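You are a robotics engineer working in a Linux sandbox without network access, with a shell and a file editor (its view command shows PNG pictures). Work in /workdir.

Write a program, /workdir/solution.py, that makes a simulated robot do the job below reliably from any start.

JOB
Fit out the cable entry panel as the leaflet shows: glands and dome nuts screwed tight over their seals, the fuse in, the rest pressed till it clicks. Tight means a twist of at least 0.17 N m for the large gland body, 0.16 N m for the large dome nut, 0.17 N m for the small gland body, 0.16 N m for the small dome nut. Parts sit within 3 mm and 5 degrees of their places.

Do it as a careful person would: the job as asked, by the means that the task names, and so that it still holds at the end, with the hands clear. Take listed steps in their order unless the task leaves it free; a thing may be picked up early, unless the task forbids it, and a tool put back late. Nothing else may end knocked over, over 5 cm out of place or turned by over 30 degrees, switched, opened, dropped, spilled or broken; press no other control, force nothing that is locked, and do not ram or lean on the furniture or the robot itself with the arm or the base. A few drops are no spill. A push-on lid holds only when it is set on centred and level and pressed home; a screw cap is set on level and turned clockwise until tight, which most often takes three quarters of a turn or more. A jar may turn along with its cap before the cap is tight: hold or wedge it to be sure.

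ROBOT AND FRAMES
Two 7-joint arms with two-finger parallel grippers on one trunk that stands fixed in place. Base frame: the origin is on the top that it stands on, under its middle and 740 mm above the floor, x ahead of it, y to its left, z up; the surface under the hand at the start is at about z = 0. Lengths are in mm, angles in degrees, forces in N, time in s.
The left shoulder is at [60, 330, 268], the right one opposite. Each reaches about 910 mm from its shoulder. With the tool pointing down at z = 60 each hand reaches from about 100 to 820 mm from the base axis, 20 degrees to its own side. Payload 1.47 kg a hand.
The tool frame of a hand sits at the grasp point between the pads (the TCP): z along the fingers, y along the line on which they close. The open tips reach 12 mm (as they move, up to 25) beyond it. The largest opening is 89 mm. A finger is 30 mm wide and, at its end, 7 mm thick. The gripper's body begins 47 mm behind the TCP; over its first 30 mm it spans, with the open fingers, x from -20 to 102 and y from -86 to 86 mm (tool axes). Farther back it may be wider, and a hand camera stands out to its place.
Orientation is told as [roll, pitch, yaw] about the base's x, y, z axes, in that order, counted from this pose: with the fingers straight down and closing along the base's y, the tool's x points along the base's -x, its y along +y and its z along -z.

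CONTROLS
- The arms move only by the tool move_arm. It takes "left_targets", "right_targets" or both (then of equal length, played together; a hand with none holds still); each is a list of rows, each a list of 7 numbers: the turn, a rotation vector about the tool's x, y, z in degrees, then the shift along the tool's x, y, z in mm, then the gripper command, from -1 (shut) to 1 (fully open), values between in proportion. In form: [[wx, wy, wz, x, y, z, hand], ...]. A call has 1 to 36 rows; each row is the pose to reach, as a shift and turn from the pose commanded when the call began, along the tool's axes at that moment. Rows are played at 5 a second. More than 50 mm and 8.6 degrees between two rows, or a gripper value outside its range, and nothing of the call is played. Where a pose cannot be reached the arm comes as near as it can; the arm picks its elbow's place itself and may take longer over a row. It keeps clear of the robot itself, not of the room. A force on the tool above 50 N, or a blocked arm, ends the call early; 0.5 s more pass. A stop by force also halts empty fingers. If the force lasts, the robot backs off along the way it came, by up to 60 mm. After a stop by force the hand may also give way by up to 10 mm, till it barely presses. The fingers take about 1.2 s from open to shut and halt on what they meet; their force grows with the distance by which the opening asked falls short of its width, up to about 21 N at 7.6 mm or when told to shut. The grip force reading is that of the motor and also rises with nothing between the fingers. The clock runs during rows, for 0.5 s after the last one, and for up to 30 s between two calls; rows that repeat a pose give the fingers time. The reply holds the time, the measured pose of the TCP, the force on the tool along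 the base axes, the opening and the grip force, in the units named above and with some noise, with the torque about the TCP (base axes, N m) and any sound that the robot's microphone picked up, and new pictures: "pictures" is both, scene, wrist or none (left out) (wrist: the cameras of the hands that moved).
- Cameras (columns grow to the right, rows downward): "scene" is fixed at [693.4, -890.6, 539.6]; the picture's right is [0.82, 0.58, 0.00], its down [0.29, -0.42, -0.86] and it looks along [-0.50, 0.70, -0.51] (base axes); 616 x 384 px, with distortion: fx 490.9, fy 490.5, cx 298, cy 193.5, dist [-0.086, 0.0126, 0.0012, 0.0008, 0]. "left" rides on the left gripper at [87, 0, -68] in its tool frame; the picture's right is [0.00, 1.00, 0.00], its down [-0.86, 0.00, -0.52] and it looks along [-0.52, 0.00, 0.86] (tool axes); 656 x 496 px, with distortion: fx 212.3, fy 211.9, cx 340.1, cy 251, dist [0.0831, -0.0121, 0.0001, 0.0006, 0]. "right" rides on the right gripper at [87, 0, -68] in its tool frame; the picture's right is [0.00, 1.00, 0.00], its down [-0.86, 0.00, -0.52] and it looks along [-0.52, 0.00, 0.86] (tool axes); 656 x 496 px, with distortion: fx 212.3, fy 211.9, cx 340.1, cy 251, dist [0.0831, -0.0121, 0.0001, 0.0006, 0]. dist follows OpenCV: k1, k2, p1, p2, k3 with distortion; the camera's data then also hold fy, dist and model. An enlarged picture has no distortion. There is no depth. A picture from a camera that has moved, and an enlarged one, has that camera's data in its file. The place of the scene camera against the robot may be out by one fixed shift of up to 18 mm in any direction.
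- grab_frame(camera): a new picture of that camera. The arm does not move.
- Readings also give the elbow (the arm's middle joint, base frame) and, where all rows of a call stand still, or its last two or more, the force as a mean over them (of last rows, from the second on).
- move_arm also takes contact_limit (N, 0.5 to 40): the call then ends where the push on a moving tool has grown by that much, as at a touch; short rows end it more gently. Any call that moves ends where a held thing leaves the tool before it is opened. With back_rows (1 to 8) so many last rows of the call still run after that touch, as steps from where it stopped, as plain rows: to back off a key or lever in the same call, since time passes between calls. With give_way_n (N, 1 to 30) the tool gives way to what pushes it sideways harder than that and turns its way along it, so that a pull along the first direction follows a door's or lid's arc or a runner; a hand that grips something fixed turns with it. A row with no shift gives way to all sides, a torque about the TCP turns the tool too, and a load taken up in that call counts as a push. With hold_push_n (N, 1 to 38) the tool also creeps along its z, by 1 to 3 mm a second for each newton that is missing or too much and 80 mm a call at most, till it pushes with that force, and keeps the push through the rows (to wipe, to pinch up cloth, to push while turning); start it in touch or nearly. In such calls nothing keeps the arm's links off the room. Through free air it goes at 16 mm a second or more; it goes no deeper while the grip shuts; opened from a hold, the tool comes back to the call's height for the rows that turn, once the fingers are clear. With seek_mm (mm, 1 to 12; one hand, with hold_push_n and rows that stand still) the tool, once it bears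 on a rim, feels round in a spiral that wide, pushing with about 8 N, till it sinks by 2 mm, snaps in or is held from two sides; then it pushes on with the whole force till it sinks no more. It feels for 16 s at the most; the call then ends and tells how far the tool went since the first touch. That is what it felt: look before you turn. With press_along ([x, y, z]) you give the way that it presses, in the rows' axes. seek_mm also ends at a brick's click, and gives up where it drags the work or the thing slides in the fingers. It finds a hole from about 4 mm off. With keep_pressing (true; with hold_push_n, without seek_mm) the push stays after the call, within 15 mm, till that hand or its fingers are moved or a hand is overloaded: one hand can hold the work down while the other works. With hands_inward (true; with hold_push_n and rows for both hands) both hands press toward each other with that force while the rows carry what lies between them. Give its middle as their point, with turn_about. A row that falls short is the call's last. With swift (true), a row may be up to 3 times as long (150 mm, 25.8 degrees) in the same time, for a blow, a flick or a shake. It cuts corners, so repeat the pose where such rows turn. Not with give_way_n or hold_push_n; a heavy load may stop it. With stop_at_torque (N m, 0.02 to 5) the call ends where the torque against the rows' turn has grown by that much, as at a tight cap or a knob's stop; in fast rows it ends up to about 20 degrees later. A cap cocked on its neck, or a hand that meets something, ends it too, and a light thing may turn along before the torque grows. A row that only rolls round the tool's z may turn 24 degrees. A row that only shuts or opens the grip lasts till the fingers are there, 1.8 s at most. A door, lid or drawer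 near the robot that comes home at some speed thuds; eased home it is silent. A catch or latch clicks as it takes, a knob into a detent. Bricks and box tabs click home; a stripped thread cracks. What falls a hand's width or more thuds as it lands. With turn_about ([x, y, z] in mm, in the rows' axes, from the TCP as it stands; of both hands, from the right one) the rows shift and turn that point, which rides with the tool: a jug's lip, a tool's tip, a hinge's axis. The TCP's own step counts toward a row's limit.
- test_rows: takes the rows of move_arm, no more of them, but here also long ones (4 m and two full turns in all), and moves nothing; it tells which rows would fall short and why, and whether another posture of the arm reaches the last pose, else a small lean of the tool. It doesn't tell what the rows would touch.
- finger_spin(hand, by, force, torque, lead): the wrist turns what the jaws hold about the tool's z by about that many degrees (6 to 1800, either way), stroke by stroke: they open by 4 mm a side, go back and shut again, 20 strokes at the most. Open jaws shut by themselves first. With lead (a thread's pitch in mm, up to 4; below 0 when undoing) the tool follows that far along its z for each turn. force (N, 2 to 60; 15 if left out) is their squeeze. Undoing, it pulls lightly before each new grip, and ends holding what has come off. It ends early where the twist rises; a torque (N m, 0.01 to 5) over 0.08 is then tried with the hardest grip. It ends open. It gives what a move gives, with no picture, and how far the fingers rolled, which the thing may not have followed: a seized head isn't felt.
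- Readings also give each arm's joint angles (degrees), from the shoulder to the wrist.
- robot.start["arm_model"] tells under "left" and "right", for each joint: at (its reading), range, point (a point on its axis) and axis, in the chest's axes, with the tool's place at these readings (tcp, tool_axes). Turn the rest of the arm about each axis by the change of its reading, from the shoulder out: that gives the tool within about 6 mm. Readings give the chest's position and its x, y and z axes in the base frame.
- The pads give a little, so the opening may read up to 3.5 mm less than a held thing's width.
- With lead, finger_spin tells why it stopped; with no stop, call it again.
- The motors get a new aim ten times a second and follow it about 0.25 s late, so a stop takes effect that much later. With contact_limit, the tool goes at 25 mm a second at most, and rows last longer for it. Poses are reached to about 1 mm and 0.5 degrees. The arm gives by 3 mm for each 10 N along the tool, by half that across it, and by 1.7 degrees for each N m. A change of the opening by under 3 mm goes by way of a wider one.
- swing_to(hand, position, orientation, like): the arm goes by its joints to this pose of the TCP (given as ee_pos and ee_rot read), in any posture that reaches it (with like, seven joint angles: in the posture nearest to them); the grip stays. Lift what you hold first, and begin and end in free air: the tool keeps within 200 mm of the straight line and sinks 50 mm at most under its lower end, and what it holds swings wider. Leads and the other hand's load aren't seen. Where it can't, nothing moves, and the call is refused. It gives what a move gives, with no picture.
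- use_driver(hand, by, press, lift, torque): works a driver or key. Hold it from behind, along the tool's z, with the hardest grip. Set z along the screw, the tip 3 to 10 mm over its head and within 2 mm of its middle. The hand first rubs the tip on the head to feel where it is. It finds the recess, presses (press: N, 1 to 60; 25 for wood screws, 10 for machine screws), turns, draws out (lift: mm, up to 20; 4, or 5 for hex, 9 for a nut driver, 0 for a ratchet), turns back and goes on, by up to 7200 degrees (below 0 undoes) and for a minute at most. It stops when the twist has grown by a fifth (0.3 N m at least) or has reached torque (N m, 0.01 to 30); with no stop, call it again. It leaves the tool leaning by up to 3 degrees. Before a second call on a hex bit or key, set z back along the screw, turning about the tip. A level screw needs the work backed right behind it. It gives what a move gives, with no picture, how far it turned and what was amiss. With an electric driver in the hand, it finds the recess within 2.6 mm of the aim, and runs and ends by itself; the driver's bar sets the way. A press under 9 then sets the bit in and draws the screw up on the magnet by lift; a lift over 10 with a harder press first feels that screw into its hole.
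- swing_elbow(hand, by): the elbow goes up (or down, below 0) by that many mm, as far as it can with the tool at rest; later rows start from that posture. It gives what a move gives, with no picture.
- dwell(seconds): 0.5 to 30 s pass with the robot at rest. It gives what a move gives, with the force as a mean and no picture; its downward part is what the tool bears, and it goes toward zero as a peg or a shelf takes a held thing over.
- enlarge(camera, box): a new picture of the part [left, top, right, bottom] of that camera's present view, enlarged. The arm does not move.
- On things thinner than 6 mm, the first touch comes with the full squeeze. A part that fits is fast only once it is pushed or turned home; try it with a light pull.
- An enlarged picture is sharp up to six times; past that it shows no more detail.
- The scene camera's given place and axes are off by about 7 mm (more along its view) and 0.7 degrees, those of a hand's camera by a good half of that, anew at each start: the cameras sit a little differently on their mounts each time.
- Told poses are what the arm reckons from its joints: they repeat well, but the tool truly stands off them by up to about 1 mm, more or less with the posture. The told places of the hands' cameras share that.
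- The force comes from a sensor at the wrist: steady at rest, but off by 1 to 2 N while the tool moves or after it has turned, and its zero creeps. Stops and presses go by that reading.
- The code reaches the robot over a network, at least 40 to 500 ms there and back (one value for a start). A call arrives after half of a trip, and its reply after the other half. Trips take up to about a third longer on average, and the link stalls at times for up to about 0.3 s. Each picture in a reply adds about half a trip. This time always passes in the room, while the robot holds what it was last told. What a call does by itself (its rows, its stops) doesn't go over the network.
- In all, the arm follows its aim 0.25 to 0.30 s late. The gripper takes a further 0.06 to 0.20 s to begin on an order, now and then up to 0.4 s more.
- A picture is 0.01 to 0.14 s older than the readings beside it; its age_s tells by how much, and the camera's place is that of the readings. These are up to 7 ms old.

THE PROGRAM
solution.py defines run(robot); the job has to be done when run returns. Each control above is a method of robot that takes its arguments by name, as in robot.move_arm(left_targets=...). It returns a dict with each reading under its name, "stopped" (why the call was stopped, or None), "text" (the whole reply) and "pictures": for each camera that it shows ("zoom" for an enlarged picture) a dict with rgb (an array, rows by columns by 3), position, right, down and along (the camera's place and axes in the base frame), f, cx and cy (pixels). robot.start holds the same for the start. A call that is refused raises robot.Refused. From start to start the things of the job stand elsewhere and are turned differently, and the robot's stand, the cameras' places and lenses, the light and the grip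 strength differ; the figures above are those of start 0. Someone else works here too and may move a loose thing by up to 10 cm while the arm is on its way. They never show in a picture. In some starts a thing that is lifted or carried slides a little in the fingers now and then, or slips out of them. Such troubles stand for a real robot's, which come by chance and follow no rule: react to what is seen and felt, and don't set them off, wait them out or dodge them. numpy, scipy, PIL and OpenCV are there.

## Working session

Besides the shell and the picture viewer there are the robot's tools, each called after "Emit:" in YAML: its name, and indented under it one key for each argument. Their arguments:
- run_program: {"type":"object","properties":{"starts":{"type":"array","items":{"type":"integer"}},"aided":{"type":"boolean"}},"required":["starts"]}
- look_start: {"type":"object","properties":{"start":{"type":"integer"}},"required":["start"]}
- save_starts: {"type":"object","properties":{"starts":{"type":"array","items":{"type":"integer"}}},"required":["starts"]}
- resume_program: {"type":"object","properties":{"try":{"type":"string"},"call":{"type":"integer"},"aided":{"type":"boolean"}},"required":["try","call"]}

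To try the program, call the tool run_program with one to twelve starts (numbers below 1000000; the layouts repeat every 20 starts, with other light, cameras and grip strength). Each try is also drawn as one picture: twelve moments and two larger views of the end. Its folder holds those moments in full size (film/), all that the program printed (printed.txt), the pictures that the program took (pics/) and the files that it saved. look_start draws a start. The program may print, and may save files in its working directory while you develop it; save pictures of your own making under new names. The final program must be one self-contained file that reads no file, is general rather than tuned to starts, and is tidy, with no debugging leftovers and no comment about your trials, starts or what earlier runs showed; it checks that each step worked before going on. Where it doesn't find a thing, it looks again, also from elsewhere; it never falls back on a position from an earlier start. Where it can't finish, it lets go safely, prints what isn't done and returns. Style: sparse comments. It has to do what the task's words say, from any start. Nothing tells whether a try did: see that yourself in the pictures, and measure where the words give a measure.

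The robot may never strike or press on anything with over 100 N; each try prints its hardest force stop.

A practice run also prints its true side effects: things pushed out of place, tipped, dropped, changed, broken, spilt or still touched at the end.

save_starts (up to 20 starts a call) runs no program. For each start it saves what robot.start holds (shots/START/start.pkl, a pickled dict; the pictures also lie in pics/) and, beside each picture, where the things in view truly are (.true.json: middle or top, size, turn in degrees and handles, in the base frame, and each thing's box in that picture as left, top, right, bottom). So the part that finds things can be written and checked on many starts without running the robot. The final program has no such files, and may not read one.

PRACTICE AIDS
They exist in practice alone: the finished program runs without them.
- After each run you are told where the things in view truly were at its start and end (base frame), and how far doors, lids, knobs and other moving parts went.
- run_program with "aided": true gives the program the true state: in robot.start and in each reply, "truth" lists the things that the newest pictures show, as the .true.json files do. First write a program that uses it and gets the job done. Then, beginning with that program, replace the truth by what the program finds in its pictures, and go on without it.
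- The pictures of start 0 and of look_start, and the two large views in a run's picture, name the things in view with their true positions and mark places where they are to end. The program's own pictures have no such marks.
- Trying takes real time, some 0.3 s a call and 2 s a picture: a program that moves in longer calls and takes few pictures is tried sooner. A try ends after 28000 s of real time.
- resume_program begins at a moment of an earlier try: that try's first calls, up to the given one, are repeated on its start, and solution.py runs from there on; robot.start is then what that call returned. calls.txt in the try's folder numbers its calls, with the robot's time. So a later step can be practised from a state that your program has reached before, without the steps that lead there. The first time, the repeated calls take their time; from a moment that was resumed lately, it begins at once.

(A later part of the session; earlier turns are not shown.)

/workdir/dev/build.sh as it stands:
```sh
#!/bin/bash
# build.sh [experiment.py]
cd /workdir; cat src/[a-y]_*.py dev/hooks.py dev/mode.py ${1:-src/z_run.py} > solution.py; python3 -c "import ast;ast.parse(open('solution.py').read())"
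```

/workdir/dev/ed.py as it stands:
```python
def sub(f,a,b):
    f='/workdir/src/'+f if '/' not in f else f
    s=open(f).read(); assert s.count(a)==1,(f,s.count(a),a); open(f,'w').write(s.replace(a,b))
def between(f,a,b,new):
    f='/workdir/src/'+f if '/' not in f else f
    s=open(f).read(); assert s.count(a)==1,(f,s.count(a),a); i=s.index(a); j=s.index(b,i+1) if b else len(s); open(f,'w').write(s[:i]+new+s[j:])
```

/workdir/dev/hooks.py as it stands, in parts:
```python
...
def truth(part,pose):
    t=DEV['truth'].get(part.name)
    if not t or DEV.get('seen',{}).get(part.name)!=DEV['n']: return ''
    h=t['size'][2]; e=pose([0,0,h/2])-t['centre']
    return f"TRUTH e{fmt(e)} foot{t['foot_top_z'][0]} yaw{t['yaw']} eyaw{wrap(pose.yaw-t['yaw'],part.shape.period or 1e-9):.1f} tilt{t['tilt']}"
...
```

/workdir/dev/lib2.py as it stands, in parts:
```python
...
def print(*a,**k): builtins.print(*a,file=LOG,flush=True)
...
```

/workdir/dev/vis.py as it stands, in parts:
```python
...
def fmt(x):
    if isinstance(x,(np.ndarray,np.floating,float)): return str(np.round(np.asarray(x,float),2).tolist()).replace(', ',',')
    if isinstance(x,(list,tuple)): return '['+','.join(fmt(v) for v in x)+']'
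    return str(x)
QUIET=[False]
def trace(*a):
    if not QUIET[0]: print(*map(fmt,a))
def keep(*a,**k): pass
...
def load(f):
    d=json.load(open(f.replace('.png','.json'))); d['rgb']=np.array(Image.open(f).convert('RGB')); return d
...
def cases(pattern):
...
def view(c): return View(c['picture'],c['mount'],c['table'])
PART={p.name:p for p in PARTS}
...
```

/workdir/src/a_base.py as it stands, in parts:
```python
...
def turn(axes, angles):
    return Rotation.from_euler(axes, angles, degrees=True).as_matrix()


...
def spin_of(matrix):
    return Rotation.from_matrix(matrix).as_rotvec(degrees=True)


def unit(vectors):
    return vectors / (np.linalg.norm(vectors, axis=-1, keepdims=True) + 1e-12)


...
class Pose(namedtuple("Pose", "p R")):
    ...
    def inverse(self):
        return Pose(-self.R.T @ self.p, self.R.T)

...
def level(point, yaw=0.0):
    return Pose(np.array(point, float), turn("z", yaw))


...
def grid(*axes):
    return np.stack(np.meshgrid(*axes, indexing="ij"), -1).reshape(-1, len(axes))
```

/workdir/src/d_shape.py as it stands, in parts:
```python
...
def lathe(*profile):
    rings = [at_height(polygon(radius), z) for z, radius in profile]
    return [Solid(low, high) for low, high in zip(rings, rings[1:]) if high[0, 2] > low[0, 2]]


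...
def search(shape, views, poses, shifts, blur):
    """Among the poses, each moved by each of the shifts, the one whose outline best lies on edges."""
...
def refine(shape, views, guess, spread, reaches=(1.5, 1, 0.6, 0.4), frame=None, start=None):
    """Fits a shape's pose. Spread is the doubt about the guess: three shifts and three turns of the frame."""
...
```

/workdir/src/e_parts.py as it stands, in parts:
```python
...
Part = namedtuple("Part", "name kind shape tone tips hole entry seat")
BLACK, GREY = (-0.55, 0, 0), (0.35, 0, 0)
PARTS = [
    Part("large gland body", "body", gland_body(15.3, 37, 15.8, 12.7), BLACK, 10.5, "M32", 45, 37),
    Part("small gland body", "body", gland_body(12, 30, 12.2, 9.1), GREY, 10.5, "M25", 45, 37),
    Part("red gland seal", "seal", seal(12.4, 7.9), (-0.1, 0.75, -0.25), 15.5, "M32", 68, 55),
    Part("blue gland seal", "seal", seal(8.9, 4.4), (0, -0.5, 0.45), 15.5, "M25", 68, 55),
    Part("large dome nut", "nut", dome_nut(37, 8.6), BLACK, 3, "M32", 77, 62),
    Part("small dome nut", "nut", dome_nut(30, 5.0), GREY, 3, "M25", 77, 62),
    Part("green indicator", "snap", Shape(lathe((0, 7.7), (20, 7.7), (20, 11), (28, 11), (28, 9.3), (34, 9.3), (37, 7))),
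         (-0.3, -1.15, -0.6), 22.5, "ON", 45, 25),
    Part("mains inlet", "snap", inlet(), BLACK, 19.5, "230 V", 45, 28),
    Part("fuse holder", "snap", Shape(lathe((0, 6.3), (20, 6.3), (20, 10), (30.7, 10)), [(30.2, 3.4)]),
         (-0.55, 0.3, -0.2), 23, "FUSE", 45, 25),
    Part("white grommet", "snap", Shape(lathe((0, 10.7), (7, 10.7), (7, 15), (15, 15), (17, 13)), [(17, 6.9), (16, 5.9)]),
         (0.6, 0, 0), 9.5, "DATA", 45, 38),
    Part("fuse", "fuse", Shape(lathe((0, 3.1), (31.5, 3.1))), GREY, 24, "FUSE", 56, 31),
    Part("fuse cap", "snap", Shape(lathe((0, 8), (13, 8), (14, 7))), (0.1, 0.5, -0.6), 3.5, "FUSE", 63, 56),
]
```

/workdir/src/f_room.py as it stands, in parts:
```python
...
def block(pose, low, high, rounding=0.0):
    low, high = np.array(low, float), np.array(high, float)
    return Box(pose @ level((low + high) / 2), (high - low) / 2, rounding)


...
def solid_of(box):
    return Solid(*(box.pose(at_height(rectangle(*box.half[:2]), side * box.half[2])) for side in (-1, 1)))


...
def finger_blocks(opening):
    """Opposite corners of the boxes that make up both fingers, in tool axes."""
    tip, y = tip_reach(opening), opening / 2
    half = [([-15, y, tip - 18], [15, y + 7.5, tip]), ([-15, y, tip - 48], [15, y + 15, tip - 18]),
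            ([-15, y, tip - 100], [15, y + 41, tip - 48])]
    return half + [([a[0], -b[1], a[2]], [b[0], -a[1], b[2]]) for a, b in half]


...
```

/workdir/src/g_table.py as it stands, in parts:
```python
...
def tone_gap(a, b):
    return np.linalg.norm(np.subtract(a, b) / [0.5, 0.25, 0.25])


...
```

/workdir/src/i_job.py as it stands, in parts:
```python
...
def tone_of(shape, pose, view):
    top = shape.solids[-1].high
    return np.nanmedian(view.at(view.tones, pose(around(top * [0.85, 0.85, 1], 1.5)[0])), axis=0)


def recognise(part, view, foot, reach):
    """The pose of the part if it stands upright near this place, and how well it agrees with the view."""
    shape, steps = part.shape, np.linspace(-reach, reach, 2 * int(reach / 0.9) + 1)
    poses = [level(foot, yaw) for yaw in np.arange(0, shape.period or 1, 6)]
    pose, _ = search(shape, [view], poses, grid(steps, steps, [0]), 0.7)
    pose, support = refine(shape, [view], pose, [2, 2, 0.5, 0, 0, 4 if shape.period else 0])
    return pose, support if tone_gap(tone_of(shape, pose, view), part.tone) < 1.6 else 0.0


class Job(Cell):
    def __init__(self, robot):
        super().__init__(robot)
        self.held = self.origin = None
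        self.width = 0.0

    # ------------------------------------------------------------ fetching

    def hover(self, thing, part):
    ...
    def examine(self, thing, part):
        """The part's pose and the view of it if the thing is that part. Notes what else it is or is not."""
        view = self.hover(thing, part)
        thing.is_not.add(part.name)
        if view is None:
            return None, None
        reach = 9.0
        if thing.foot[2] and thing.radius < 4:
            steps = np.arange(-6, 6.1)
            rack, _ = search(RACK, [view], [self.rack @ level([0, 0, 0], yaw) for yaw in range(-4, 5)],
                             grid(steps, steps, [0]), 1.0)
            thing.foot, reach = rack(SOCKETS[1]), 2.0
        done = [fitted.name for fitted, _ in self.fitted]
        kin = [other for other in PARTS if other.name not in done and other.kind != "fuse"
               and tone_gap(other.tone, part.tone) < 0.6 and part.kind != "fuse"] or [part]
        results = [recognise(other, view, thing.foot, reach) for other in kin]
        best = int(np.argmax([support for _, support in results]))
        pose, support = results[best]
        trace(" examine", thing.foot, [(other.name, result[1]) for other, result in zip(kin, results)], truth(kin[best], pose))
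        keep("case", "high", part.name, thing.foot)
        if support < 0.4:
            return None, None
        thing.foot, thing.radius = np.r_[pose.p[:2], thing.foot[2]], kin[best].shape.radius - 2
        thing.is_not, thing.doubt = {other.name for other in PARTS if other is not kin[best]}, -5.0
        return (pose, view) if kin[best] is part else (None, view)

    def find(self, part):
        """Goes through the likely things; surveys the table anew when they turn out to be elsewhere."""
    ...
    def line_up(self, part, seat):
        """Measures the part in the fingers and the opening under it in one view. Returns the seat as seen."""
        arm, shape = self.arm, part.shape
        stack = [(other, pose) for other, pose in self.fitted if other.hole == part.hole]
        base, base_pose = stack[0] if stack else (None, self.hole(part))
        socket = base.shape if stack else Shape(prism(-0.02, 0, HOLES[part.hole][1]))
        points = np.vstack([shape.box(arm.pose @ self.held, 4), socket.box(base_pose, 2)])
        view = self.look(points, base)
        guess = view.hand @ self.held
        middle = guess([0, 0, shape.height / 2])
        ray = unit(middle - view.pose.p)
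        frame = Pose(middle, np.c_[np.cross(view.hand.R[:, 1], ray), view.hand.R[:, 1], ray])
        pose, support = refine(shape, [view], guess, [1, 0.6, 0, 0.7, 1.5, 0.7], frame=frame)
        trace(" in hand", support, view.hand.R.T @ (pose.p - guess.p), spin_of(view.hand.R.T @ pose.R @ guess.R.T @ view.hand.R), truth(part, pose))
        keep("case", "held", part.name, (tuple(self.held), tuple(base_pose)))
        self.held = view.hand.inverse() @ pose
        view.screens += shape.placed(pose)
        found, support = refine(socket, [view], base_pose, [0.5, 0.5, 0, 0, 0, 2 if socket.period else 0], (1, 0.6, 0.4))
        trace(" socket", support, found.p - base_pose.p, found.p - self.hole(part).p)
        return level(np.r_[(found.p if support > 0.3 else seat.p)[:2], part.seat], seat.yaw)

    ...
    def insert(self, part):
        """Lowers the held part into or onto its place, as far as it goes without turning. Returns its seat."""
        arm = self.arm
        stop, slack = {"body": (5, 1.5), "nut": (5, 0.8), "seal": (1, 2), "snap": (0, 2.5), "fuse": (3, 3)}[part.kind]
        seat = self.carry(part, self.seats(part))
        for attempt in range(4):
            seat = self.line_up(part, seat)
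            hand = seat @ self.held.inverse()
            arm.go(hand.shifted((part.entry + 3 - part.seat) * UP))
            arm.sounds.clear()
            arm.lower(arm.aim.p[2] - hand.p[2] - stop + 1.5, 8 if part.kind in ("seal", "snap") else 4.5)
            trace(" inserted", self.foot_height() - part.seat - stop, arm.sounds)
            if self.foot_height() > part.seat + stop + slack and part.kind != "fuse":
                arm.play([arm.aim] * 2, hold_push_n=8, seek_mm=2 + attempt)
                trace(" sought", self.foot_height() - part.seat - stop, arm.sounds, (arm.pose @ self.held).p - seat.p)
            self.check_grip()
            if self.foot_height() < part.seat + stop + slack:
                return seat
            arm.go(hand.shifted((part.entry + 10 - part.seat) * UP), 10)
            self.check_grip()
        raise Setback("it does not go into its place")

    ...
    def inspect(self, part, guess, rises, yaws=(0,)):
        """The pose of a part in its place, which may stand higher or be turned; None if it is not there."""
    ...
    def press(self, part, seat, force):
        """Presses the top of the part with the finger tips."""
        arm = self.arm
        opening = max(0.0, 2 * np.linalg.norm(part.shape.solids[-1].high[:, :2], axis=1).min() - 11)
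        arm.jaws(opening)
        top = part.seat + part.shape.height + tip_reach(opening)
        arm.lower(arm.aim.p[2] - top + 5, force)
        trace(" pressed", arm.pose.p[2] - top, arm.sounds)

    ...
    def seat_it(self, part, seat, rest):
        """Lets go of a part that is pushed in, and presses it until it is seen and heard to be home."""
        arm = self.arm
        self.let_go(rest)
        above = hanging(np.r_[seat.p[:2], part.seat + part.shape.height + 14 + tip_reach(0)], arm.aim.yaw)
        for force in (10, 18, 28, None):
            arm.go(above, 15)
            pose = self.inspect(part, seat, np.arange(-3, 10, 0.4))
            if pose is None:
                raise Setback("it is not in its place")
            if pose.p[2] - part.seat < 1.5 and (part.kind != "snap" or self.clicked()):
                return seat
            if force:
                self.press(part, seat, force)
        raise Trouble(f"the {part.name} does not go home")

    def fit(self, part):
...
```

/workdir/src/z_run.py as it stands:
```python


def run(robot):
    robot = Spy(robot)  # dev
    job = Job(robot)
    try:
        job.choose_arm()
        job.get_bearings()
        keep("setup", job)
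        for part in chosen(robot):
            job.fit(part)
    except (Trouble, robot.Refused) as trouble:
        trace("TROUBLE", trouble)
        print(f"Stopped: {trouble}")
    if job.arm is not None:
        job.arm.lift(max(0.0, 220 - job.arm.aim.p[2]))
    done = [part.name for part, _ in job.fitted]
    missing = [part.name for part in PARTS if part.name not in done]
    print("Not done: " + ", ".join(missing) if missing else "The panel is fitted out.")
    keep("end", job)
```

```bash
cd /workdir/dev && cat > p1.py <<'E'
from ed import *
sub('e_parts.py','''(28, 9.3), (34, 9.3), (37, 7))),
         (-0.3, -1.15, -0.6)''','''(28, 9.1), (35, 8.8))),
         (-0.3, -1.15, -0.6)''')
sub('e_parts.py','19.5, "230 V", 45, 28)','19.5, "230 V", 45, 29.5)')
sub('e_parts.py','(-0.55, 0.3, -0.2), 23','(-0.25, 0.25, -0.14), 23')
sub('e_parts.py','"FUSE", 56, 31)','"FUSE", 56, 34)')
sub('e_parts.py','lathe((0, 8), (13, 8), (14, 7))','lathe((0, 7.9), (13.3, 7.9))')
sub('e_parts.py','BLACK, GREY = (-0.55, 0, 0), (0.35, 0, 0)','BLACK, GREY = (-0.55, 0, 0), (0.45, 0, 0)')
between('i_job.py','def recognise(','class Job(','''def recognise(part, view, foot, reach):
    """The pose of the part if it stands upright near this place, and how well it agrees with the view."""
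    shape, steps = part.shape, np.linspace(-reach, reach, 2 * int(reach / 0.9) + 1)
    poses = [level(foot, yaw) for yaw in np.arange(0, shape.period or 1, 6)]
    pose, _ = search(shape, [view], poses, grid(steps, steps, [0]), 0.7)
    pose, support = refine(shape, [view], pose, [2, 2, 0.5, 0, 0, 4 if shape.period else 0])
    gap = np.nan_to_num(tone_gap(tone_of(shape, pose, view), part.tone), nan=9.0)
    return pose, support - 0.4 * max(0.0, gap - 1)


''')
E
python3 p1.py && cat > t16.py <<'E'
from vis import *
QUIET[0]=True
for c in cases(sys.argv[1]):
    if c['tag']!='high' or c['name']=='fuse': continue
    foot=np.array(c['extra']); su=pickle.load(open(f"/workdir/runs/{c['run']}/setup.pkl",'rb'))
    tr=dict(su['truth']); 
    if c['truth']: tr[c['name']]=c['truth']
    near=[n for n,t in tr.items() if n in PART and np.hypot(*(foot[:2]-t['centre'][:2]))<11]
    v=view(c); t0=time.time()
    res=[(recognise(p,v,foot,9),p) for p in PARTS if p.kind!='fuse']
    res.sort(key=lambda r:-r[0][1]); (P,s),p=res[0]
    e=np.hypot(*(P.p[:2]-tr[p.name]['centre'][:2])) if p.name in tr else -1
    ok=near==[p.name]
    print(c['run'][4:],'OK ' if ok else 'BAD' if near else 'none',near if not ok else '',f"{p.name} {s:.2f} e{e:.1f} | {res[1][1].name} {res[1][0][1]:.2f} {time.time()-t0:.1f}s")
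E
python3 t16.py '019_*' | sort -k3,5 | cut -c1-140
```

```text
start13 OK   blue gland seal 0.60 e0.2 | large dome nut -0.20 1.0s
start3 OK   fuse cap 0.63 e0.6 | white grommet 0.01 1.0s
start6 OK   fuse cap 0.68 e0.6 | small dome nut -0.13 0.9s
start3 OK   fuse cap 0.69 e0.9 | small dome nut 0.02 1.0s
start3 OK   fuse holder 0.96 e0.6 | small gland body 0.23 1.0s
start3 OK   fuse holder 0.98 e0.6 | small gland body 0.25 1.0s
start3 OK   fuse holder 0.98 e0.7 | small dome nut 0.19 1.0s
start10 OK   fuse holder 0.99 e0.8 | white grommet 0.12 1.0s
start12 OK   fuse holder 1.00 e0.4 | small gland body 0.18 1.0s
start6 OK   fuse holder 1.00 e0.3 | large gland body 0.07 0.9s
start10 OK   green indicator 0.46 e0.7 | white grommet 0.17 0.9s
start3 OK   green indicator 0.49 e0.6 | small gland body 0.19 1.0s
start6 OK   green indicator 0.49 e0.5 | white grommet 0.20 0.9s
start2 OK   green indicator 0.61 e0.3 | small gland body 0.23 1.0s
start12 OK   green indicator 0.62 e0.6 | small gland body 0.21 1.0s
start6 OK   green indicator 0.64 e0.3 | small gland body 0.16 1.0s
start10 OK   green indicator 0.66 e0.9 | small gland body 0.16 1.0s
start2 OK   green indicator 0.66 e0.8 | white grommet 0.27 1.0s
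start5 OK   green indicator 0.79 e0.3 | small gland body 0.18 1.0s
start10 OK   large dome nut 0.69 e1.3 | large gland body 0.19 0.9s
start12 OK   large dome nut 0.58 e0.2 | mains inlet 0.24 1.0s
start2 OK   large dome nut 0.84 e0.3 | mains inlet 0.29 1.0s
start6 OK   large dome nut 0.85 e0.6 | large gland body 0.18 1.0s
start8 OK   large dome nut 0.81 e0.7 | mains inlet 0.29 1.0s
start8 OK   large dome nut 0.85 e0.5 | mains inlet 0.29 1.0s
start8 OK   large dome nut 0.88 e0.2 | mains inlet 0.30 1.0s
start10 OK   large gland body 0.76 e0.7 | large dome nut 0.34 0.9s
start12 OK   large gland body 0.65 e0.7 | mains inlet 0.32 1.0s
start5 OK   large gland body 0.79 e0.5 | large dome nut 0.41 1.0s
start6 OK   large gland body 0.77 e0.3 | mains inlet 0.28 0.9s
start8 OK   large gland body 0.74 e0.3 | mains inlet 0.39 1.0s
start8 OK   large gland body 0.83 e0.4 | large dome nut 0.43 1.0s
start5 OK   mains inlet 0.61 e0.4 | large gland body 0.19 1.1s
start10 OK   mains inlet 0.67 e1.3 | large dome nut 0.22 0.9s
start2 OK   mains inlet 0.67 e0.5 | large dome nut 0.30 0.9s
start12 OK   mains inlet 0.69 e0.5 | large dome nut 0.27 0.9s
start3 OK   mains inlet 0.70 e0.6 | large gland body 0.22 1.0s
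start6 OK   mains inlet 0.74 e0.4 | large dome nut 0.19 0.9s
start3 OK   red gland seal 0.64 e1.1 | mains inlet -0.14 1.0s
start3 OK   red gland seal 0.65 e1.0 | mains inlet -0.12 1.0s
start8 OK   red gland seal 0.67 e0.3 | mains inlet -0.12 1.1s
start13 OK   small dome nut 0.63 e0.8 | white grommet 0.30 1.1s
start13 OK   small dome nut 0.65 e0.5 | white grommet 0.30 1.1s
start13 OK   small gland body 0.81 e0.6 | white grommet 0.32 1.0s
start10 OK   white grommet 0.87 e0.7 | small dome nut 0.55 1.0s
start13 OK   white grommet 0.90 e0.6 | small dome nut 0.57 1.0s
start12 OK   white grommet 0.94 e0.1 | small dome nut 0.56 1.0s
start6 OK   white grommet 0.95 e0.8 | small dome nut 0.56 0.9s
start3 BAD ['fuse'] small dome nut 0.11 e525.1 | small gland body 0.10 1.0s
start3 BAD ['fuse'] small gland body 0.11 e584.6 | small dome nut 0.11 1.0s
start3 BAD ['green indicator'] white grommet 0.13 e84.1 | small dome nut 0.10 1.0s
start3 BAD ['green indicator'] white grommet 0.13 e84.2 | small dome nut 0.10 1.0s
```

```bash
cd /workdir/dev && cat > p2.py <<'E'
from ed import *
between('i_job.py','''        done = [fitted.name for fitted, _ in self.fitted]''','''        results = [recognise(''','''        done = [fitted.name for fitted, _ in self.fitted]
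        kin = [other for other in PARTS if other.name not in done and (other.kind == "fuse") == (part.kind == "fuse")]
''')
sub('i_job.py','''trace(" examine", thing.foot, [(other.name, result[1]) for other, result in zip(kin, results)], truth(kin[best], pose))''',
'''trace(" examine", thing.foot, kin[best].name, support, truth(kin[best], pose))''')
sub('i_job.py','''        thing.is_not, thing.doubt = {other.name for other in PARTS if other is not kin[best]}, -5.0
''','''        thing.is_not, thing.doubt = {other.name for other in PARTS if other is not kin[best]}, -5.0
        self.things = [other for other in self.things
                       if other is thing or np.linalg.norm(other.foot - thing.foot) > thing.radius + 6]
''')
sub('i_job.py','if support < 0.4:\n            return None, None','if support < 0.38:\n            return None, None')
between('i_job.py','''        guess = view.hand @ self.held
''','''        keep("case", "held"''','''        guess = view.hand @ self.held
        pose, support = measure_held(shape, view, guess)
        trace(" in hand", support, view.hand.R.T @ (pose.p - guess.p), spin_of(view.hand.R.T @ pose.R @ guess.R.T @ view.hand.R), truth(part, pose))
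''')
sub('i_job.py','''class Job(Cell):''','''def measure_held(shape, view, guess):
    """The pose of a part in the fingers, where it may have slid and tipped between the pads."""
    closing = view.hand.R[:, 1]
    middle = guess([0, 0, shape.height / 2])
    across = unit(np.cross(closing, middle - view.pose.p))
    frame = Pose(middle, np.c_[across, closing, np.cross(across, closing)])
    pose, support = refine(shape, [view], guess, [1, 0.6, 0, 0.7, 1.5, 0.7], frame=frame)
    if support < 0.55:
        poses = [frame @ Pose(np.zeros(3), turn("y", angle)) @ frame.inverse() @ guess for angle in range(-24, 25, 4)]
        shifts = grid(np.arange(-8, 8.1, 0.5), [-0.5, 0, 0.5], np.arange(-8, 8.1, 2)) @ frame.R.T
        start, _ = search(shape, [view], poses, shifts, 0.5)
        slid, better = refine(shape, [view], guess, [4, 0.6, 3, 0.7, 8, 0.7], (1, 0.6, 0.4), frame, start)
        if better > support + 0.1:
            return slid, better
    return pose, support


class Job(Cell):''')
sub('i_job.py','''        opening = max(0.0, 2 * np.linalg.norm(part.shape.solids[-1].high[:, :2], axis=1).min() - 11)
''','''        opening = max(0.0, np.ptp((seat(part.shape.solids[-1].high) @ arm.aim.R)[:, 1]) - 11)
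''')
sub('i_job.py','''pose = self.inspect(part, seat, np.arange(-3, 10, 0.4))''','''pose = self.inspect(part, seat, np.arange(-1.2, 10, 0.4))''')
sub('i_job.py','"fuse": (3, 3)}','"fuse": (2.5, 3)}')
between('z_run.py','''        for part in chosen(robot):''','''    except (Trouble''','''        for part in chosen(robot):
            job.fit(part)
''')
E
python3 p2.py; cat > mode.py <<'E'
def chosen(robot):
    return PARTS
E
cat > t17.py <<'E'
from vis import *
QUIET[0]=True
for c in cases(sys.argv[1]):
    if c['tag']!='held': continue
    v=view(c); v.hand=c['hand']; v.screens=[solid_of(block(v.hand,*b)) for b in finger_blocks(c['opening'])]
    g=c['hand']@Pose(*c['extra'][0]); p=PART[c['name']]; t=c['truth']; t0=time.time()
    P,s=measure_held(p.shape,v,g); R=v.hand.R
    if s<float(sys.argv[2]) or np.linalg.norm(P.p-g.p)>1.5: print(c['run'][4:],c['name'],f'{s:.2f}',fmt(R.T@(P.p-g.p)),fmt(spin_of(R.T@P.R@g.R.T@R)),'err',fmt(R.T@(P([0,0,t['size'][2]/2])-t['centre'])),t['tilt'],f'{time.time()-t0:.1f}')
E
python3 t17.py '019_*' 0.66; ./build.sh
```

```text
start10 green indicator 0.53 [-0.01,0.23,-0.05] [-0.28,0.15,0.01] err [-0.64,0.07,-0.35] 0 0.2
start10 mains inlet 0.61 [1.76,0.05,-1.04] [0.4,-0.97,-0.53] err [0.92,-0.29,-0.97] 1 0.2
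start10 white grommet 0.82 [-0.42,0.1,-3.25] [-0.04,-0.55,-0.0] err [-0.66,-0.37,0.22] 0 0.2
start10 fuse 0.56 [0.17,-0.13,0.08] [0.18,0.27,0.01] err [-0.47,-0.66,-0.61] 1 0.0
start12 green indicator 0.64 [-0.41,-0.25,-0.23] [0.09,-0.53,-0.01] err [-0.0,-0.43,-0.17] 0 0.0
start2 green indicator 0.66 [-0.09,-0.05,-0.04] [-0.12,-0.14,0.0] err [-0.05,0.16,-0.68] 0 0.0
start3 green indicator 0.62 [-0.23,-0.48,-0.05] [0.12,-0.57,-0.01] err [0.16,-0.45,-0.17] 0 0.0
start5 green indicator 0.60 [0.07,0.19,0.15] [-0.12,-0.38,0.0] err [0.25,0.53,-0.17] 0 0.0
start6 green indicator 0.58 [0.07,-0.36,-0.07] [0.2,0.5,-0.01] err [-0.81,-0.32,0.21] 0 0.0
```

Emit:
run_program:
  starts: [100,101,102,103,104,105,106,107,108,109,110,111]
  aided: true

```text
start 100: the program ran to its end; ended at 1111 s after 605 calls; force stops 0; side effects: none; picture: runs/020_start100/film.png
truly, at the start (base frame, mm): blue gland seal middle [214.0, 53.0, 11.0], turned -67.0 degrees; fuse middle [586.0, -307.0, 20.0], turned -41.0 degrees; large gland body middle [21.0, -151.0, 16.0], turned -25.0 degrees; large dome nut middle [297.0, -62.0, 11.0], turned -34.0 degrees; small gland body middle [89.0, -64.0, 16.0], turned -58.0 degrees; small dome nut middle [55.0, 68.0, 11.0], turned -55.0 degrees; mains inlet middle [483.0, -241.0, 14.0], turned -34.0 degrees; green indicator middle [616.0, -333.0, 22.0], turned -41.0 degrees; white grommet middle [386.0, -410.0, 9.0], turned -35.0 degrees; fuse holder middle [556.0, -281.0, 20.0], turned -41.0 degrees; fuse cap middle [499.0, -386.0, 7.0], turned -79.0 degrees; leaflet middle [488.0, 20.0, 133.0], turned -42.0 degrees; parts block middle [586.0, -307.0, 8.0], turned -41.0 degrees
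truly, at the end (base frame, mm): red gland seal middle [234.0, -140.0, 66.0], turned -52.0 degrees; blue gland seal middle [282.0, -188.0, 66.0], turned -113.0 degrees; fuse middle [303.0, -246.0, 50.0], turned -24.0 degrees; large gland body middle [234.0, -141.0, 53.0], turned 107.0 degrees; large dome nut middle [234.0, -141.0, 72.0], turned 117.0 degrees; small gland body middle [281.0, -188.0, 53.0], turned 3.0 degrees; small dome nut middle [281.0, -188.0, 72.0], turned 88.0 degrees; mains inlet middle [376.0, -249.0, 43.0], turned -45.0 degrees; green indicator middle [338.0, -211.0, 43.0], turned -18.0 degrees; white grommet middle [339.0, -286.0, 47.0], turned -101.0 degrees; fuse holder middle [303.0, -246.0, 41.0], turned -21.0 degrees; fuse cap middle [303.0, -246.0, 63.0], turned -60.0 degrees; leaflet middle [488.0, 20.0, 133.0], turned -42.0 degrees; parts block middle [585.0, -307.0, 8.0], turned -40.0 degrees
large dome nut: it does not go into its place; trying again
small dome nut: it is no longer where it was seen; trying again
small dome nut: it does not go into its place; trying again
The panel is fitted out.

start 101: the program ran to its end; ended at 368 s after 247 calls; force stops 0; side effects: none; picture: runs/020_start101/film.png
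truly, at the start (base frame, mm): red gland seal middle [474.0, 365.0, 11.0], turned -161.0 degrees; blue gland seal middle [515.0, 409.0, 11.0], turned -131.0 degrees; fuse middle [239.0, -48.0, 20.0], turned -126.0 degrees; large gland body middle [390.0, 447.0, 16.0], turned -116.0 degrees; large dome nut middle [440.0, 196.0, 11.0], turned -76.0 degrees; small gland body middle [434.0, 508.0, 16.0], turned -105.0 degrees; small dome nut middle [447.0, 304.0, 11.0], turned -108.0 degrees; mains inlet middle [51.0, 79.0, 14.0], turned -128.0 degrees; green indicator middle [216.0, -81.0, 22.0], turned -126.0 degrees; white grommet middle [118.0, -87.0, 9.0], turned -117.0 degrees; fuse holder middle [263.0, -16.0, 20.0], turned -126.0 degrees; fuse cap middle [136.0, -17.0, 7.0], turned -109.0 degrees; leaflet middle [553.0, -17.0, 133.0], turned -130.0 degrees; parts block middle [239.0, -48.0, 8.0], turned -126.0 degrees
truly, at the end (base frame, mm): red gland seal middle [354.0, 261.0, 66.0], turned -174.0 degrees; blue gland seal middle [307.0, 214.0, 66.0], turned -171.0 degrees; fuse middle [239.0, -48.0, 20.0], turned -126.0 degrees; large gland body middle [354.0, 261.0, 53.0], turned 77.0 degrees; large dome nut middle [354.0, 261.0, 72.0], turned 113.0 degrees; small gland body middle [307.0, 214.0, 53.0], turned 125.0 degrees; small dome nut middle [447.0, 304.0, 11.0], turned -108.0 degrees; mains inlet middle [51.0, 79.0, 14.0], turned -128.0 degrees; green indicator middle [216.0, -81.0, 22.0], turned -126.0 degrees; white grommet middle [118.0, -87.0, 9.0], turned -117.0 degrees; fuse holder middle [263.0, -16.0, 20.0], turned -126.0 degrees; fuse cap middle [136.0, -17.0, 7.0], turned -109.0 degrees; leaflet middle [553.0, -17.0, 133.0], turned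 -130.0 degrees; parts block middle [239.0, -48.0, 8.0], turned -126.0 degrees
Stopped: the small dome nut is out of reach
Not done: small dome nut, green indicator, mains inlet, fuse holder, white grommet, fuse, fuse cap

start 102: the program ran to its end; ended at 856 s after 478 calls; force stops 0; side effects: none; picture: runs/020_start102/film.png
truly, at the start (base frame, mm): red gland seal middle [156.0, 31.0, 11.0], turned -75.0 degrees; blue gland seal middle [112.0, 103.0, 11.0], turned -58.0 degrees; fuse middle [507.0, -163.0, 20.0], turned -62.0 degrees; large gland body middle [140.0, -93.0, 16.0], turned -73.0 degrees; large dome nut middle [320.0, 87.0, 11.0], turned 7.0 degrees; small gland body middle [79.0, -54.0, 16.0], turned -43.0 degrees; small dome nut middle [84.0, 47.0, 11.0], turned -1.0 degrees; mains inlet middle [477.0, -320.0, 14.0], turned -10.0 degrees; green indicator middle [526.0, -198.0, 22.0], turned -62.0 degrees; white grommet middle [404.0, -364.0, 9.0], turned -63.0 degrees; fuse holder middle [488.0, -127.0, 20.0], turned -62.0 degrees; fuse cap middle [468.0, -402.0, 7.0], turned -80.0 degrees; leaflet middle [521.0, 99.0, 133.0], turned -47.0 degrees; parts block middle [507.0, -163.0, 8.0], turned -62.0 degrees
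truly, at the end (base frame, mm): red gland seal middle [270.0, -105.0, 66.0], turned -103.0 degrees; blue gland seal middle [317.0, -152.0, 66.0], turned -115.0 degrees; fuse middle [338.0, -211.0, 50.0], turned -53.0 degrees; large gland body middle [269.0, -105.0, 53.0], turned 107.0 degrees; large dome nut middle [269.0, -105.0, 72.0], turned -125.0 degrees; small gland body middle [317.0, -153.0, 53.0], turned 5.0 degrees; small dome nut middle [317.0, -153.0, 72.0], turned -94.0 degrees; mains inlet middle [412.0, -214.0, 43.0], turned -45.0 degrees; green indicator middle [373.0, -175.0, 43.0], turned -50.0 degrees; white grommet middle [375.0, -250.0, 47.0], turned -55.0 degrees; fuse holder middle [338.0, -211.0, 41.0], turned -68.0 degrees; fuse cap middle [338.0, -211.0, 63.0], turned -39.0 degrees; parts block middle [505.0, -163.0, 8.0], turned -61.0 degrees; leaflet middle [521.0, 99.0, 133.0], turned -47.0 degrees
white grommet: it is no longer where it was seen; trying again
The panel is fitted out.

start 103: the program ran to its end; ended at 1227 s after 627 calls; force stops 2, the hardest at 50 N; side effects: none; picture: runs/020_start103/film.png
truly, at the start (base frame, mm): red gland seal middle [159.0, 1.0, 11.0], turned -26.0 degrees; blue gland seal middle [184.0, 57.0, 11.0], turned -58.0 degrees; fuse middle [579.0, -336.0, 20.0], turned -33.0 degrees; large gland body middle [95.0, -70.0, 16.0], turned -24.0 degrees; large dome nut middle [231.0, -9.0, 11.0], turned -48.0 degrees; small gland body middle [29.0, -124.0, 16.0], turned -14.0 degrees; small dome nut middle [274.0, 93.0, 11.0], turned 12.0 degrees; mains inlet middle [340.0, -431.0, 14.0], turned -44.0 degrees; green indicator middle [613.0, -358.0, 22.0], turned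 -33.0 degrees; white grommet middle [530.0, -380.0, 9.0], turned -60.0 degrees; fuse holder middle [546.0, -314.0, 20.0], turned -33.0 degrees; fuse cap middle [435.0, -356.0, 7.0], turned -23.0 degrees; leaflet middle [505.0, -44.0, 133.0], turned -42.0 degrees; parts block middle [579.0, -336.0, 8.0], turned -33.0 degrees
truly, at the end (base frame, mm): blue gland seal middle [282.0, -188.0, 66.0], turned -86.0 degrees; fuse middle [303.0, -246.0, 50.0], turned -4.0 degrees; large gland body middle [234.0, -141.0, 53.0], turned -55.0 degrees; large dome nut middle [234.0, -141.0, 72.0], turned -8.0 degrees; small gland body middle [281.0, -188.0, 53.0], turned 124.0 degrees; small dome nut middle [281.0, -188.0, 72.0], turned -152.0 degrees; mains inlet middle [376.0, -249.0, 43.0], turned -45.0 degrees; green indicator middle [338.0, -211.0, 43.0], turned -4.0 degrees; white grommet middle [339.0, -286.0, 47.0], turned -105.0 degrees; fuse holder middle [303.0, -246.0, 41.0], turned -13.0 degrees; fuse cap middle [303.0, -246.0, 63.0], turned -3.0 degrees; leaflet middle [505.0, -44.0, 133.0], turned -42.0 degrees; parts block middle [578.0, -336.0, 8.0], turned -33.0 degrees
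large dome nut: it does not go into its place; trying again
large dome nut: it does not go into its place; trying again
small dome nut: it does not go into its place; trying again
The panel is fitted out.

start 104: the program ran to its end; ended at 784 s after 462 calls; force stops 0; side effects: none; picture: runs/020_start104/film.png
truly, at the start (base frame, mm): red gland seal middle [124.0, -61.0, 11.0], turned -48.0 degrees; blue gland seal middle [79.0, 60.0, 11.0], turned -17.0 degrees; fuse middle [475.0, -161.0, 20.0], turned -42.0 degrees; large gland body middle [276.0, 0.0, 16.0], turned 1.0 degrees; large dome nut middle [235.0, 121.0, 11.0], turned -15.0 degrees; small gland body middle [116.0, 23.0, 16.0], turned -18.0 degrees; small dome nut middle [277.0, 192.0, 11.0], turned -26.0 degrees; mains inlet middle [461.0, -306.0, 14.0], turned 15.0 degrees; green indicator middle [504.0, -188.0, 22.0], turned -42.0 degrees; white grommet middle [469.0, -379.0, 9.0], turned -48.0 degrees; fuse holder middle [445.0, -135.0, 20.0], turned -42.0 degrees; fuse cap middle [397.0, -303.0, 7.0], turned -51.0 degrees; leaflet middle [591.0, 34.0, 133.0], turned -33.0 degrees; parts block middle [475.0, -161.0, 8.0], turned -42.0 degrees
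truly, at the end (base frame, mm): red gland seal middle [234.0, -70.0, 66.0], turned -68.0 degrees; blue gland seal middle [282.0, -117.0, 66.0], turned -64.0 degrees; fuse middle [303.0, -176.0, 50.0], turned -21.0 degrees; large gland body middle [234.0, -70.0, 53.0], turned -64.0 degrees; large dome nut middle [234.0, -70.0, 72.0], turned -57.0 degrees; small gland body middle [281.0, -117.0, 53.0], turned -6.0 degrees; small dome nut middle [281.0, -117.0, 72.0], turned 160.0 degrees; mains inlet middle [376.0, -178.0, 43.0], turned -45.0 degrees; green indicator middle [338.0, -140.0, 43.0], turned -22.0 degrees; white grommet middle [339.0, -215.0, 47.0], turned -56.0 degrees; fuse holder middle [303.0, -176.0, 41.0], turned -40.0 degrees; fuse cap middle [303.0, -176.0, 63.0], turned -18.0 degrees; parts block middle [474.0, -162.0, 8.0], turned -42.0 degrees; leaflet middle [591.0, 34.0, 133.0], turned -33.0 degrees
Stopped: the fuse cap does not go home
Not done: fuse cap

start 105: the program ran to its end; ended at 594 s after 346 calls; force stops 0; side effects: none; picture: runs/020_start105/film.png
truly, at the start (base frame, mm): red gland seal middle [459.0, 378.0, 11.0], turned -120.0 degrees; blue gland seal middle [567.0, 365.0, 11.0], turned -111.0 degrees; large gland body middle [375.0, 466.0, 16.0], turned -118.0 degrees; large dome nut middle [436.0, 223.0, 11.0], turned -95.0 degrees; small gland body middle [447.0, 514.0, 16.0], turned -104.0 degrees; small dome nut middle [596.0, 292.0, 11.0], turned -128.0 degrees; mains inlet middle [150.0, 170.0, 14.0], turned -129.0 degrees; green indicator middle [149.0, -109.0, 22.0], turned -162.0 degrees; white grommet middle [110.0, -6.0, 9.0], turned -118.0 degrees; fuse holder middle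 [225.0, -84.0, 20.0], turned -162.0 degrees; leaflet middle [548.0, 17.0, 133.0], turned -144.0 degrees; parts block middle [187.0, -96.0, 8.0], turned -162.0 degrees
truly, at the end (base frame, mm): red gland seal middle [355.0, 261.0, 66.0], turned -133.0 degrees; blue gland seal middle [307.0, 214.0, 66.0], turned -136.0 degrees; fuse middle [187.0, -96.0, 20.0], turned -162.0 degrees; large gland body middle [354.0, 261.0, 53.0], turned 77.0 degrees; large dome nut middle [354.0, 261.0, 72.0], turned -126.0 degrees; small gland body middle [307.0, 214.0, 53.0], turned 65.0 degrees; small dome nut middle [307.0, 214.0, 72.0], turned 30.0 degrees; mains inlet middle [150.0, 170.0, 14.0], turned -129.0 degrees; green indicator middle [284.0, 157.0, 43.0], turned -124.0 degrees; white grommet middle [110.0, -6.0, 9.0], turned -118.0 degrees; fuse holder middle [225.0, -84.0, 20.0], turned -162.0 degrees; fuse cap middle [137.0, 46.0, 7.0], turned -163.0 degrees; parts block middle [187.0, -96.0, 8.0], turned -162.0 degrees
Stopped: the mains inlet is out of reach
Not done: mains inlet, fuse holder, white grommet, fuse, fuse cap

start 106: the program ran to its end; ended at 804 s after 532 calls; force stops 0; side effects: none; picture: runs/020_start106/film.png
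truly, at the start (base frame, mm): red gland seal middle [175.0, 38.0, 11.0], turned -77.0 degrees; blue gland seal middle [54.0, -48.0, 11.0], turned -14.0 degrees; fuse middle [601.0, -195.0, 20.0], turned -74.0 degrees; large gland body middle [53.0, -131.0, 16.0], turned -31.0 degrees; large dome nut middle [249.0, -17.0, 11.0], turned 5.0 degrees; small gland body middle [121.0, -57.0, 16.0], turned -37.0 degrees; small dome nut middle [120.0, 106.0, 11.0], turned -2.0 degrees; mains inlet middle [446.0, -345.0, 14.0], turned -42.0 degrees; green indicator middle [612.0, -234.0, 22.0], turned -74.0 degrees; white grommet middle [530.0, -364.0, 9.0], turned -28.0 degrees; fuse holder middle [590.0, -157.0, 20.0], turned -74.0 degrees; fuse cap middle [455.0, -239.0, 7.0], turned -18.0 degrees; parts block middle [601.0, -195.0, 8.0], turned -74.0 degrees; leaflet middle [421.0, 75.0, 133.0], turned -32.0 degrees
truly, at the end (base frame, mm): red gland seal middle [235.0, -140.0, 66.0], turned -104.0 degrees; blue gland seal middle [282.0, -188.0, 66.0], turned -57.0 degrees; fuse middle [303.0, -246.0, 50.0], turned -70.0 degrees; large gland body middle [234.0, -141.0, 53.0], turned 167.0 degrees; large dome nut middle [234.0, -141.0, 72.0], turned -5.0 degrees; small gland body middle [281.0, -188.0, 53.0], turned -57.0 degrees; small dome nut middle [281.0, -188.0, 72.0], turned 145.0 degrees; mains inlet middle [376.0, -249.0, 43.0], turned -45.0 degrees; green indicator middle [338.0, -211.0, 43.0], turned -66.0 degrees; white grommet middle [339.0, -286.0, 47.0], turned -80.0 degrees; fuse holder middle [303.0, -246.0, 41.0], turned -70.0 degrees; fuse cap middle [303.0, -246.0, 63.0], turned -16.0 degrees; leaflet middle [421.0, 75.0, 133.0], turned -32.0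 degrees; parts block middle [600.0, -195.0, 8.0], turned -74.0 degrees
large gland body: the fingers met something beside it; trying again
small gland body: it is no longer where it was seen; trying again
The panel is fitted out.

start 107: the program ran to its end; ended at 646 s after 436 calls; force stops 0; side effects: none; picture: runs/020_start107/film.png
truly, at the start (base frame, mm): red gland seal middle [459.0, 310.0, 11.0], turned -99.0 degrees; blue gland seal middle [506.0, 261.0, 11.0], turned -170.0 degrees; large gland body middle [319.0, 388.0, 16.0], turned -100.0 degrees; large dome nut middle [484.0, 165.0, 11.0], turned -133.0 degrees; small gland body middle [475.0, 506.0, 16.0], turned -93.0 degrees; small dome nut middle [547.0, 201.0, 11.0], turned -74.0 degrees; mains inlet middle [144.0, 47.0, 14.0], turned -99.0 degrees; green indicator middle [214.0, -92.0, 22.0], turned -115.0 degrees; white grommet middle [138.0, -37.0, 9.0], turned -143.0 degrees; fuse holder middle [249.0, -20.0, 20.0], turned -115.0 degrees; leaflet middle [562.0, 5.0, 133.0], turned -136.0 degrees; parts block middle [231.0, -56.0, 8.0], turned -115.0 degrees
truly, at the end (base frame, mm): red gland seal middle [354.0, 261.0, 66.0], turned -113.0 degrees; blue gland seal middle [307.0, 214.0, 66.0], turned -180.0 degrees; large gland body middle [354.0, 261.0, 53.0], turned 77.0 degrees; large dome nut middle [354.0, 261.0, 72.0], turned 113.0 degrees; small gland body middle [307.0, 214.0, 53.0], turned 51.0 degrees; small dome nut middle [307.0, 214.0, 72.0], turned 89.0 degrees; mains inlet middle [246.0, 119.0, 43.0], turned -135.0 degrees; green indicator middle [284.0, 157.0, 43.0], turned -78.0 degrees; white grommet middle [209.0, 156.0, 47.0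], turned -133.0 degrees; fuse holder middle [249.0, 192.0, 41.0], turned -91.0 degrees; fuse cap middle [249.0, 192.0, 63.0], turned -108.0 degrees; parts block middle [231.0, -55.0, 8.0], turned -115.0 degrees; leaflet middle [562.0, 5.0, 133.0], turned -136.0 degrees
The panel is fitted out.

start 108: the program ran to its end; ended at 238 s after 371 calls; force stops 0; side effects: none; picture: runs/020_start108/film.png
truly, at the start (base frame, mm): red gland seal middle [94.0, -12.0, 11.0], turned -25.0 degrees; blue gland seal middle [190.0, 127.0, 11.0], turned -23.0 degrees; fuse middle [465.0, -203.0, 20.0], turned -61.0 degrees; large gland body middle [301.0, -59.0, 16.0], turned -12.0 degrees; large dome nut middle [336.0, 14.0, 11.0], turned 0.0 degrees; small gland body middle [66.0, -186.0, 16.0], turned -38.0 degrees; small dome nut middle [275.0, 48.0, 11.0], turned -29.0 degrees; mains inlet middle [347.0, -415.0, 14.0], turned -31.0 degrees; green indicator middle [485.0, -238.0, 22.0], turned -61.0 degrees; white grommet middle [527.0, -279.0, 9.0], turned -65.0 degrees; fuse holder middle [446.0, -168.0, 20.0], turned -61.0 degrees; fuse cap middle [444.0, -331.0, 7.0], turned -40.0 degrees; leaflet middle [537.0, 31.0, 133.0], turned -49.0 degrees; parts block middle [465.0, -203.0, 8.0], turned -61.0 degrees
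truly, at the end (base frame, mm): red gland seal middle [94.0, -12.0, 11.0], turned -25.0 degrees; blue gland seal middle [190.0, 127.0, 11.0], turned -23.0 degrees; fuse middle [465.0, -203.0, 20.0], turned -61.0 degrees; large gland body middle [234.0, -141.0, 53.0], turned 167.0 degrees; large dome nut middle [336.0, 14.0, 11.0], turned 0.0 degrees; small gland body middle [66.0, -186.0, 16.0], turned -38.0 degrees; small dome nut middle [275.0, 48.0, 11.0], turned -29.0 degrees; mains inlet middle [347.0, -415.0, 14.0], turned -31.0 degrees; green indicator middle [485.0, -238.0, 22.0], turned -61.0 degrees; white grommet middle [527.0, -279.0, 9.0], turned -65.0 degrees; fuse holder middle [446.0, -168.0, 20.0], turned -61.0 degrees; fuse cap middle [444.0, -331.0, 7.0], turned -40.0 degrees
Stopped: the small gland body is out of reach
Not done: small gland body, red gland seal, blue gland seal, large dome nut, small dome nut, green indicator, mains inlet, fuse holder, white grommet, fuse, fuse cap

start 109: the program ran to its end; ended at 817 s after 408 calls; force stops 0; side effects: none; picture: runs/020_start109/film.png
truly, at the start (base frame, mm): red gland seal middle [213.0, 16.0, 11.0], turned -67.0 degrees; blue gland seal middle [291.0, 57.0, 11.0], turned -41.0 degrees; fuse middle [508.0, -186.0, 20.0], turned -39.0 degrees; large gland body middle [130.0, -87.0, 16.0], turned -20.0 degrees; large dome nut middle [125.0, 22.0, 11.0], turned -28.0 degrees; small gland body middle [28.0, -87.0, 16.0], turned -61.0 degrees; small dome nut middle [209.0, 108.0, 11.0], turned 6.0 degrees; mains inlet middle [474.0, -370.0, 14.0], turned -9.0 degrees; green indicator middle [539.0, -211.0, 22.0], turned -39.0 degrees; white grommet middle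 [559.0, -352.0, 9.0], turned -35.0 degrees; fuse holder middle [477.0, -161.0, 20.0], turned -39.0 degrees; fuse cap middle [520.0, -113.0, 7.0], turned -22.0 degrees; leaflet middle [560.0, 77.0, 133.0], turned -36.0 degrees; parts block middle [508.0, -186.0, 8.0], turned -39.0 degrees
truly, at the end (base frame, mm): red gland seal middle [270.0, -106.0, 66.0], turned -79.0 degrees; blue gland seal middle [316.0, -152.0, 66.0], turned -54.0 degrees; fuse middle [508.0, -186.0, 20.0], turned -39.0 degrees; large gland body middle [269.0, -105.0, 53.0], turned -13.0 degrees; large dome nut middle [269.0, -105.0, 77.0], turned 62.0 degrees; small gland body middle [317.0, -153.0, 53.0], turned 6.0 degrees; small dome nut middle [209.0, 108.0, 11.0], turned 6.0 degrees; mains inlet middle [474.0, -370.0, 14.0], turned -9.0 degrees; green indicator middle [539.0, -211.0, 22.0], turned -39.0 degrees; white grommet middle [559.0, -352.0, 9.0], turned -35.0 degrees; fuse holder middle [477.0, -161.0, 20.0], turned -39.0 degrees; fuse cap middle [520.0, -113.0, 7.0], turned -22.0 degrees; parts block middle [508.0, -186.0, 8.0], turned -39.0 degrees; leaflet middle [560.0, 77.0, 133.0], turned -36.0 degrees
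blue gland seal: it is no longer where it was seen; trying again
large dome nut: it is not in its place; trying again
Stopped: the large dome nut was not found standing on the table
Not done: large dome nut, small dome nut, green indicator, mains inlet, fuse holder, white grommet, fuse, fuse cap

start 110: the program ran to its end; ended at 681 s after 452 calls; force stops 0; side effects: none; picture: runs/020_start110/film.png
truly, at the start (base frame, mm): red gland seal middle [442.0, 122.0, 11.0], turned -152.0 degrees; blue gland seal middle [474.0, 359.0, 11.0], turned -150.0 degrees; fuse middle [268.0, -44.0, 20.0], turned -156.0 degrees; large gland body middle [293.0, 322.0, 16.0], turned -117.0 degrees; large dome nut middle [473.0, 199.0, 11.0], turned -79.0 degrees; small gland body middle [461.0, 302.0, 16.0], turned -128.0 degrees; small dome nut middle [575.0, 349.0, 11.0], turned -87.0 degrees; mains inlet middle [141.0, 28.0, 14.0], turned -74.0 degrees; green indicator middle [231.0, -60.0, 22.0], turned -156.0 degrees; white grommet middle [182.0, -159.0, 9.0], turned -104.0 degrees; fuse holder middle [304.0, -28.0, 20.0], turned -156.0 degrees; fuse cap middle [170.0, -80.0, 7.0], turned -158.0 degrees; leaflet middle [561.0, -20.0, 133.0], turned -126.0 degrees; parts block middle [268.0, -44.0, 8.0], turned -156.0 degrees
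truly, at the end (base frame, mm): fuse middle [249.0, 122.0, 50.0], turned -142.0 degrees; large gland body middle [354.0, 190.0, 53.0], turned 79.0 degrees; large dome nut middle [354.0, 190.0, 72.0], turned -140.0 degrees; small gland body middle [307.0, 143.0, 53.0], turned 53.0 degrees; small dome nut middle [307.0, 143.0, 72.0], turned 59.0 degrees; mains inlet middle [246.0, 48.0, 43.0], turned -135.0 degrees; green indicator middle [284.0, 86.0, 43.0], turned -144.0 degrees; white grommet middle [209.0, 85.0, 47.0], turned -178.0 degrees; fuse holder middle [249.0, 122.0, 41.0], turned -144.0 degrees; fuse cap middle [249.0, 122.0, 63.0], turned -131.0 degrees; parts block middle [267.0, -43.0, 8.0], turned -156.0 degrees; leaflet middle [561.0, -20.0, 133.0], turned -126.0 degrees
mains inlet: the fingers met something beside it; trying again
The panel is fitted out.

start 111: the program ran to its end; ended at 65 s after 90 calls; force stops 0; side effects: none; picture: runs/020_start111/film.png
truly, at the start (base frame, mm): red gland seal middle [304.0, 6.0, 11.0], turned -25.0 degrees; blue gland seal middle [124.0, 3.0, 11.0], turned -14.0 degrees; fuse middle [596.0, -211.0, 20.0], turned -23.0 degrees; large gland body middle [120.0, -171.0, 16.0], turned -29.0 degrees; large dome nut middle [357.0, 118.0, 11.0], turned -58.0 degrees; small gland body middle [87.0, -71.0, 16.0], turned -24.0 degrees; small dome nut middle [174.0, 166.0, 11.0], turned -4.0 degrees; mains inlet middle [467.0, -172.0, 14.0], turned 19.0 degrees; green indicator middle [633.0, -226.0, 22.0], turned -23.0 degrees; white grommet middle [471.0, -397.0, 9.0], turned -15.0 degrees; fuse holder middle [559.0, -195.0, 20.0], turned -23.0 degrees; fuse cap middle [531.0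, -247.0, 7.0], turned -40.0 degrees; leaflet middle [631.0, 10.0, 133.0], turned -51.0 degrees; parts block middle [596.0, -211.0, 8.0], turned -23.0 degrees
truly, at the end (base frame, mm): red gland seal middle [304.0, 6.0, 11.0], turned -25.0 degrees; blue gland seal middle [124.0, 3.0, 11.0], turned -14.0 degrees; fuse middle [596.0, -211.0, 20.0], turned -23.0 degrees; large gland body middle [120.0, -171.0, 16.0], turned -29.0 degrees; large dome nut middle [357.0, 118.0, 11.0], turned -58.0 degrees; small gland body middle [87.0, -71.0, 16.0], turned -24.0 degrees; small dome nut middle [174.0, 166.0, 11.0], turned -4.0 degrees; mains inlet middle [467.0, -172.0, 14.0], turned 19.0 degrees; green indicator middle [633.0, -226.0, 22.0], turned -23.0 degrees; white grommet middle [471.0, -397.0, 9.0], turned -15.0 degrees; fuse holder middle [559.0, -195.0, 20.0], turned -23.0 degrees; fuse cap middle [531.0, -247.0, 7.0], turned -40.0 degrees
Stopped: the large gland body is out of reach
Not done: large gland body, small gland body, red gland seal, blue gland seal, large dome nut, small dome nut, green indicator, mains inlet, fuse holder, white grommet, fuse, fuse cap
```

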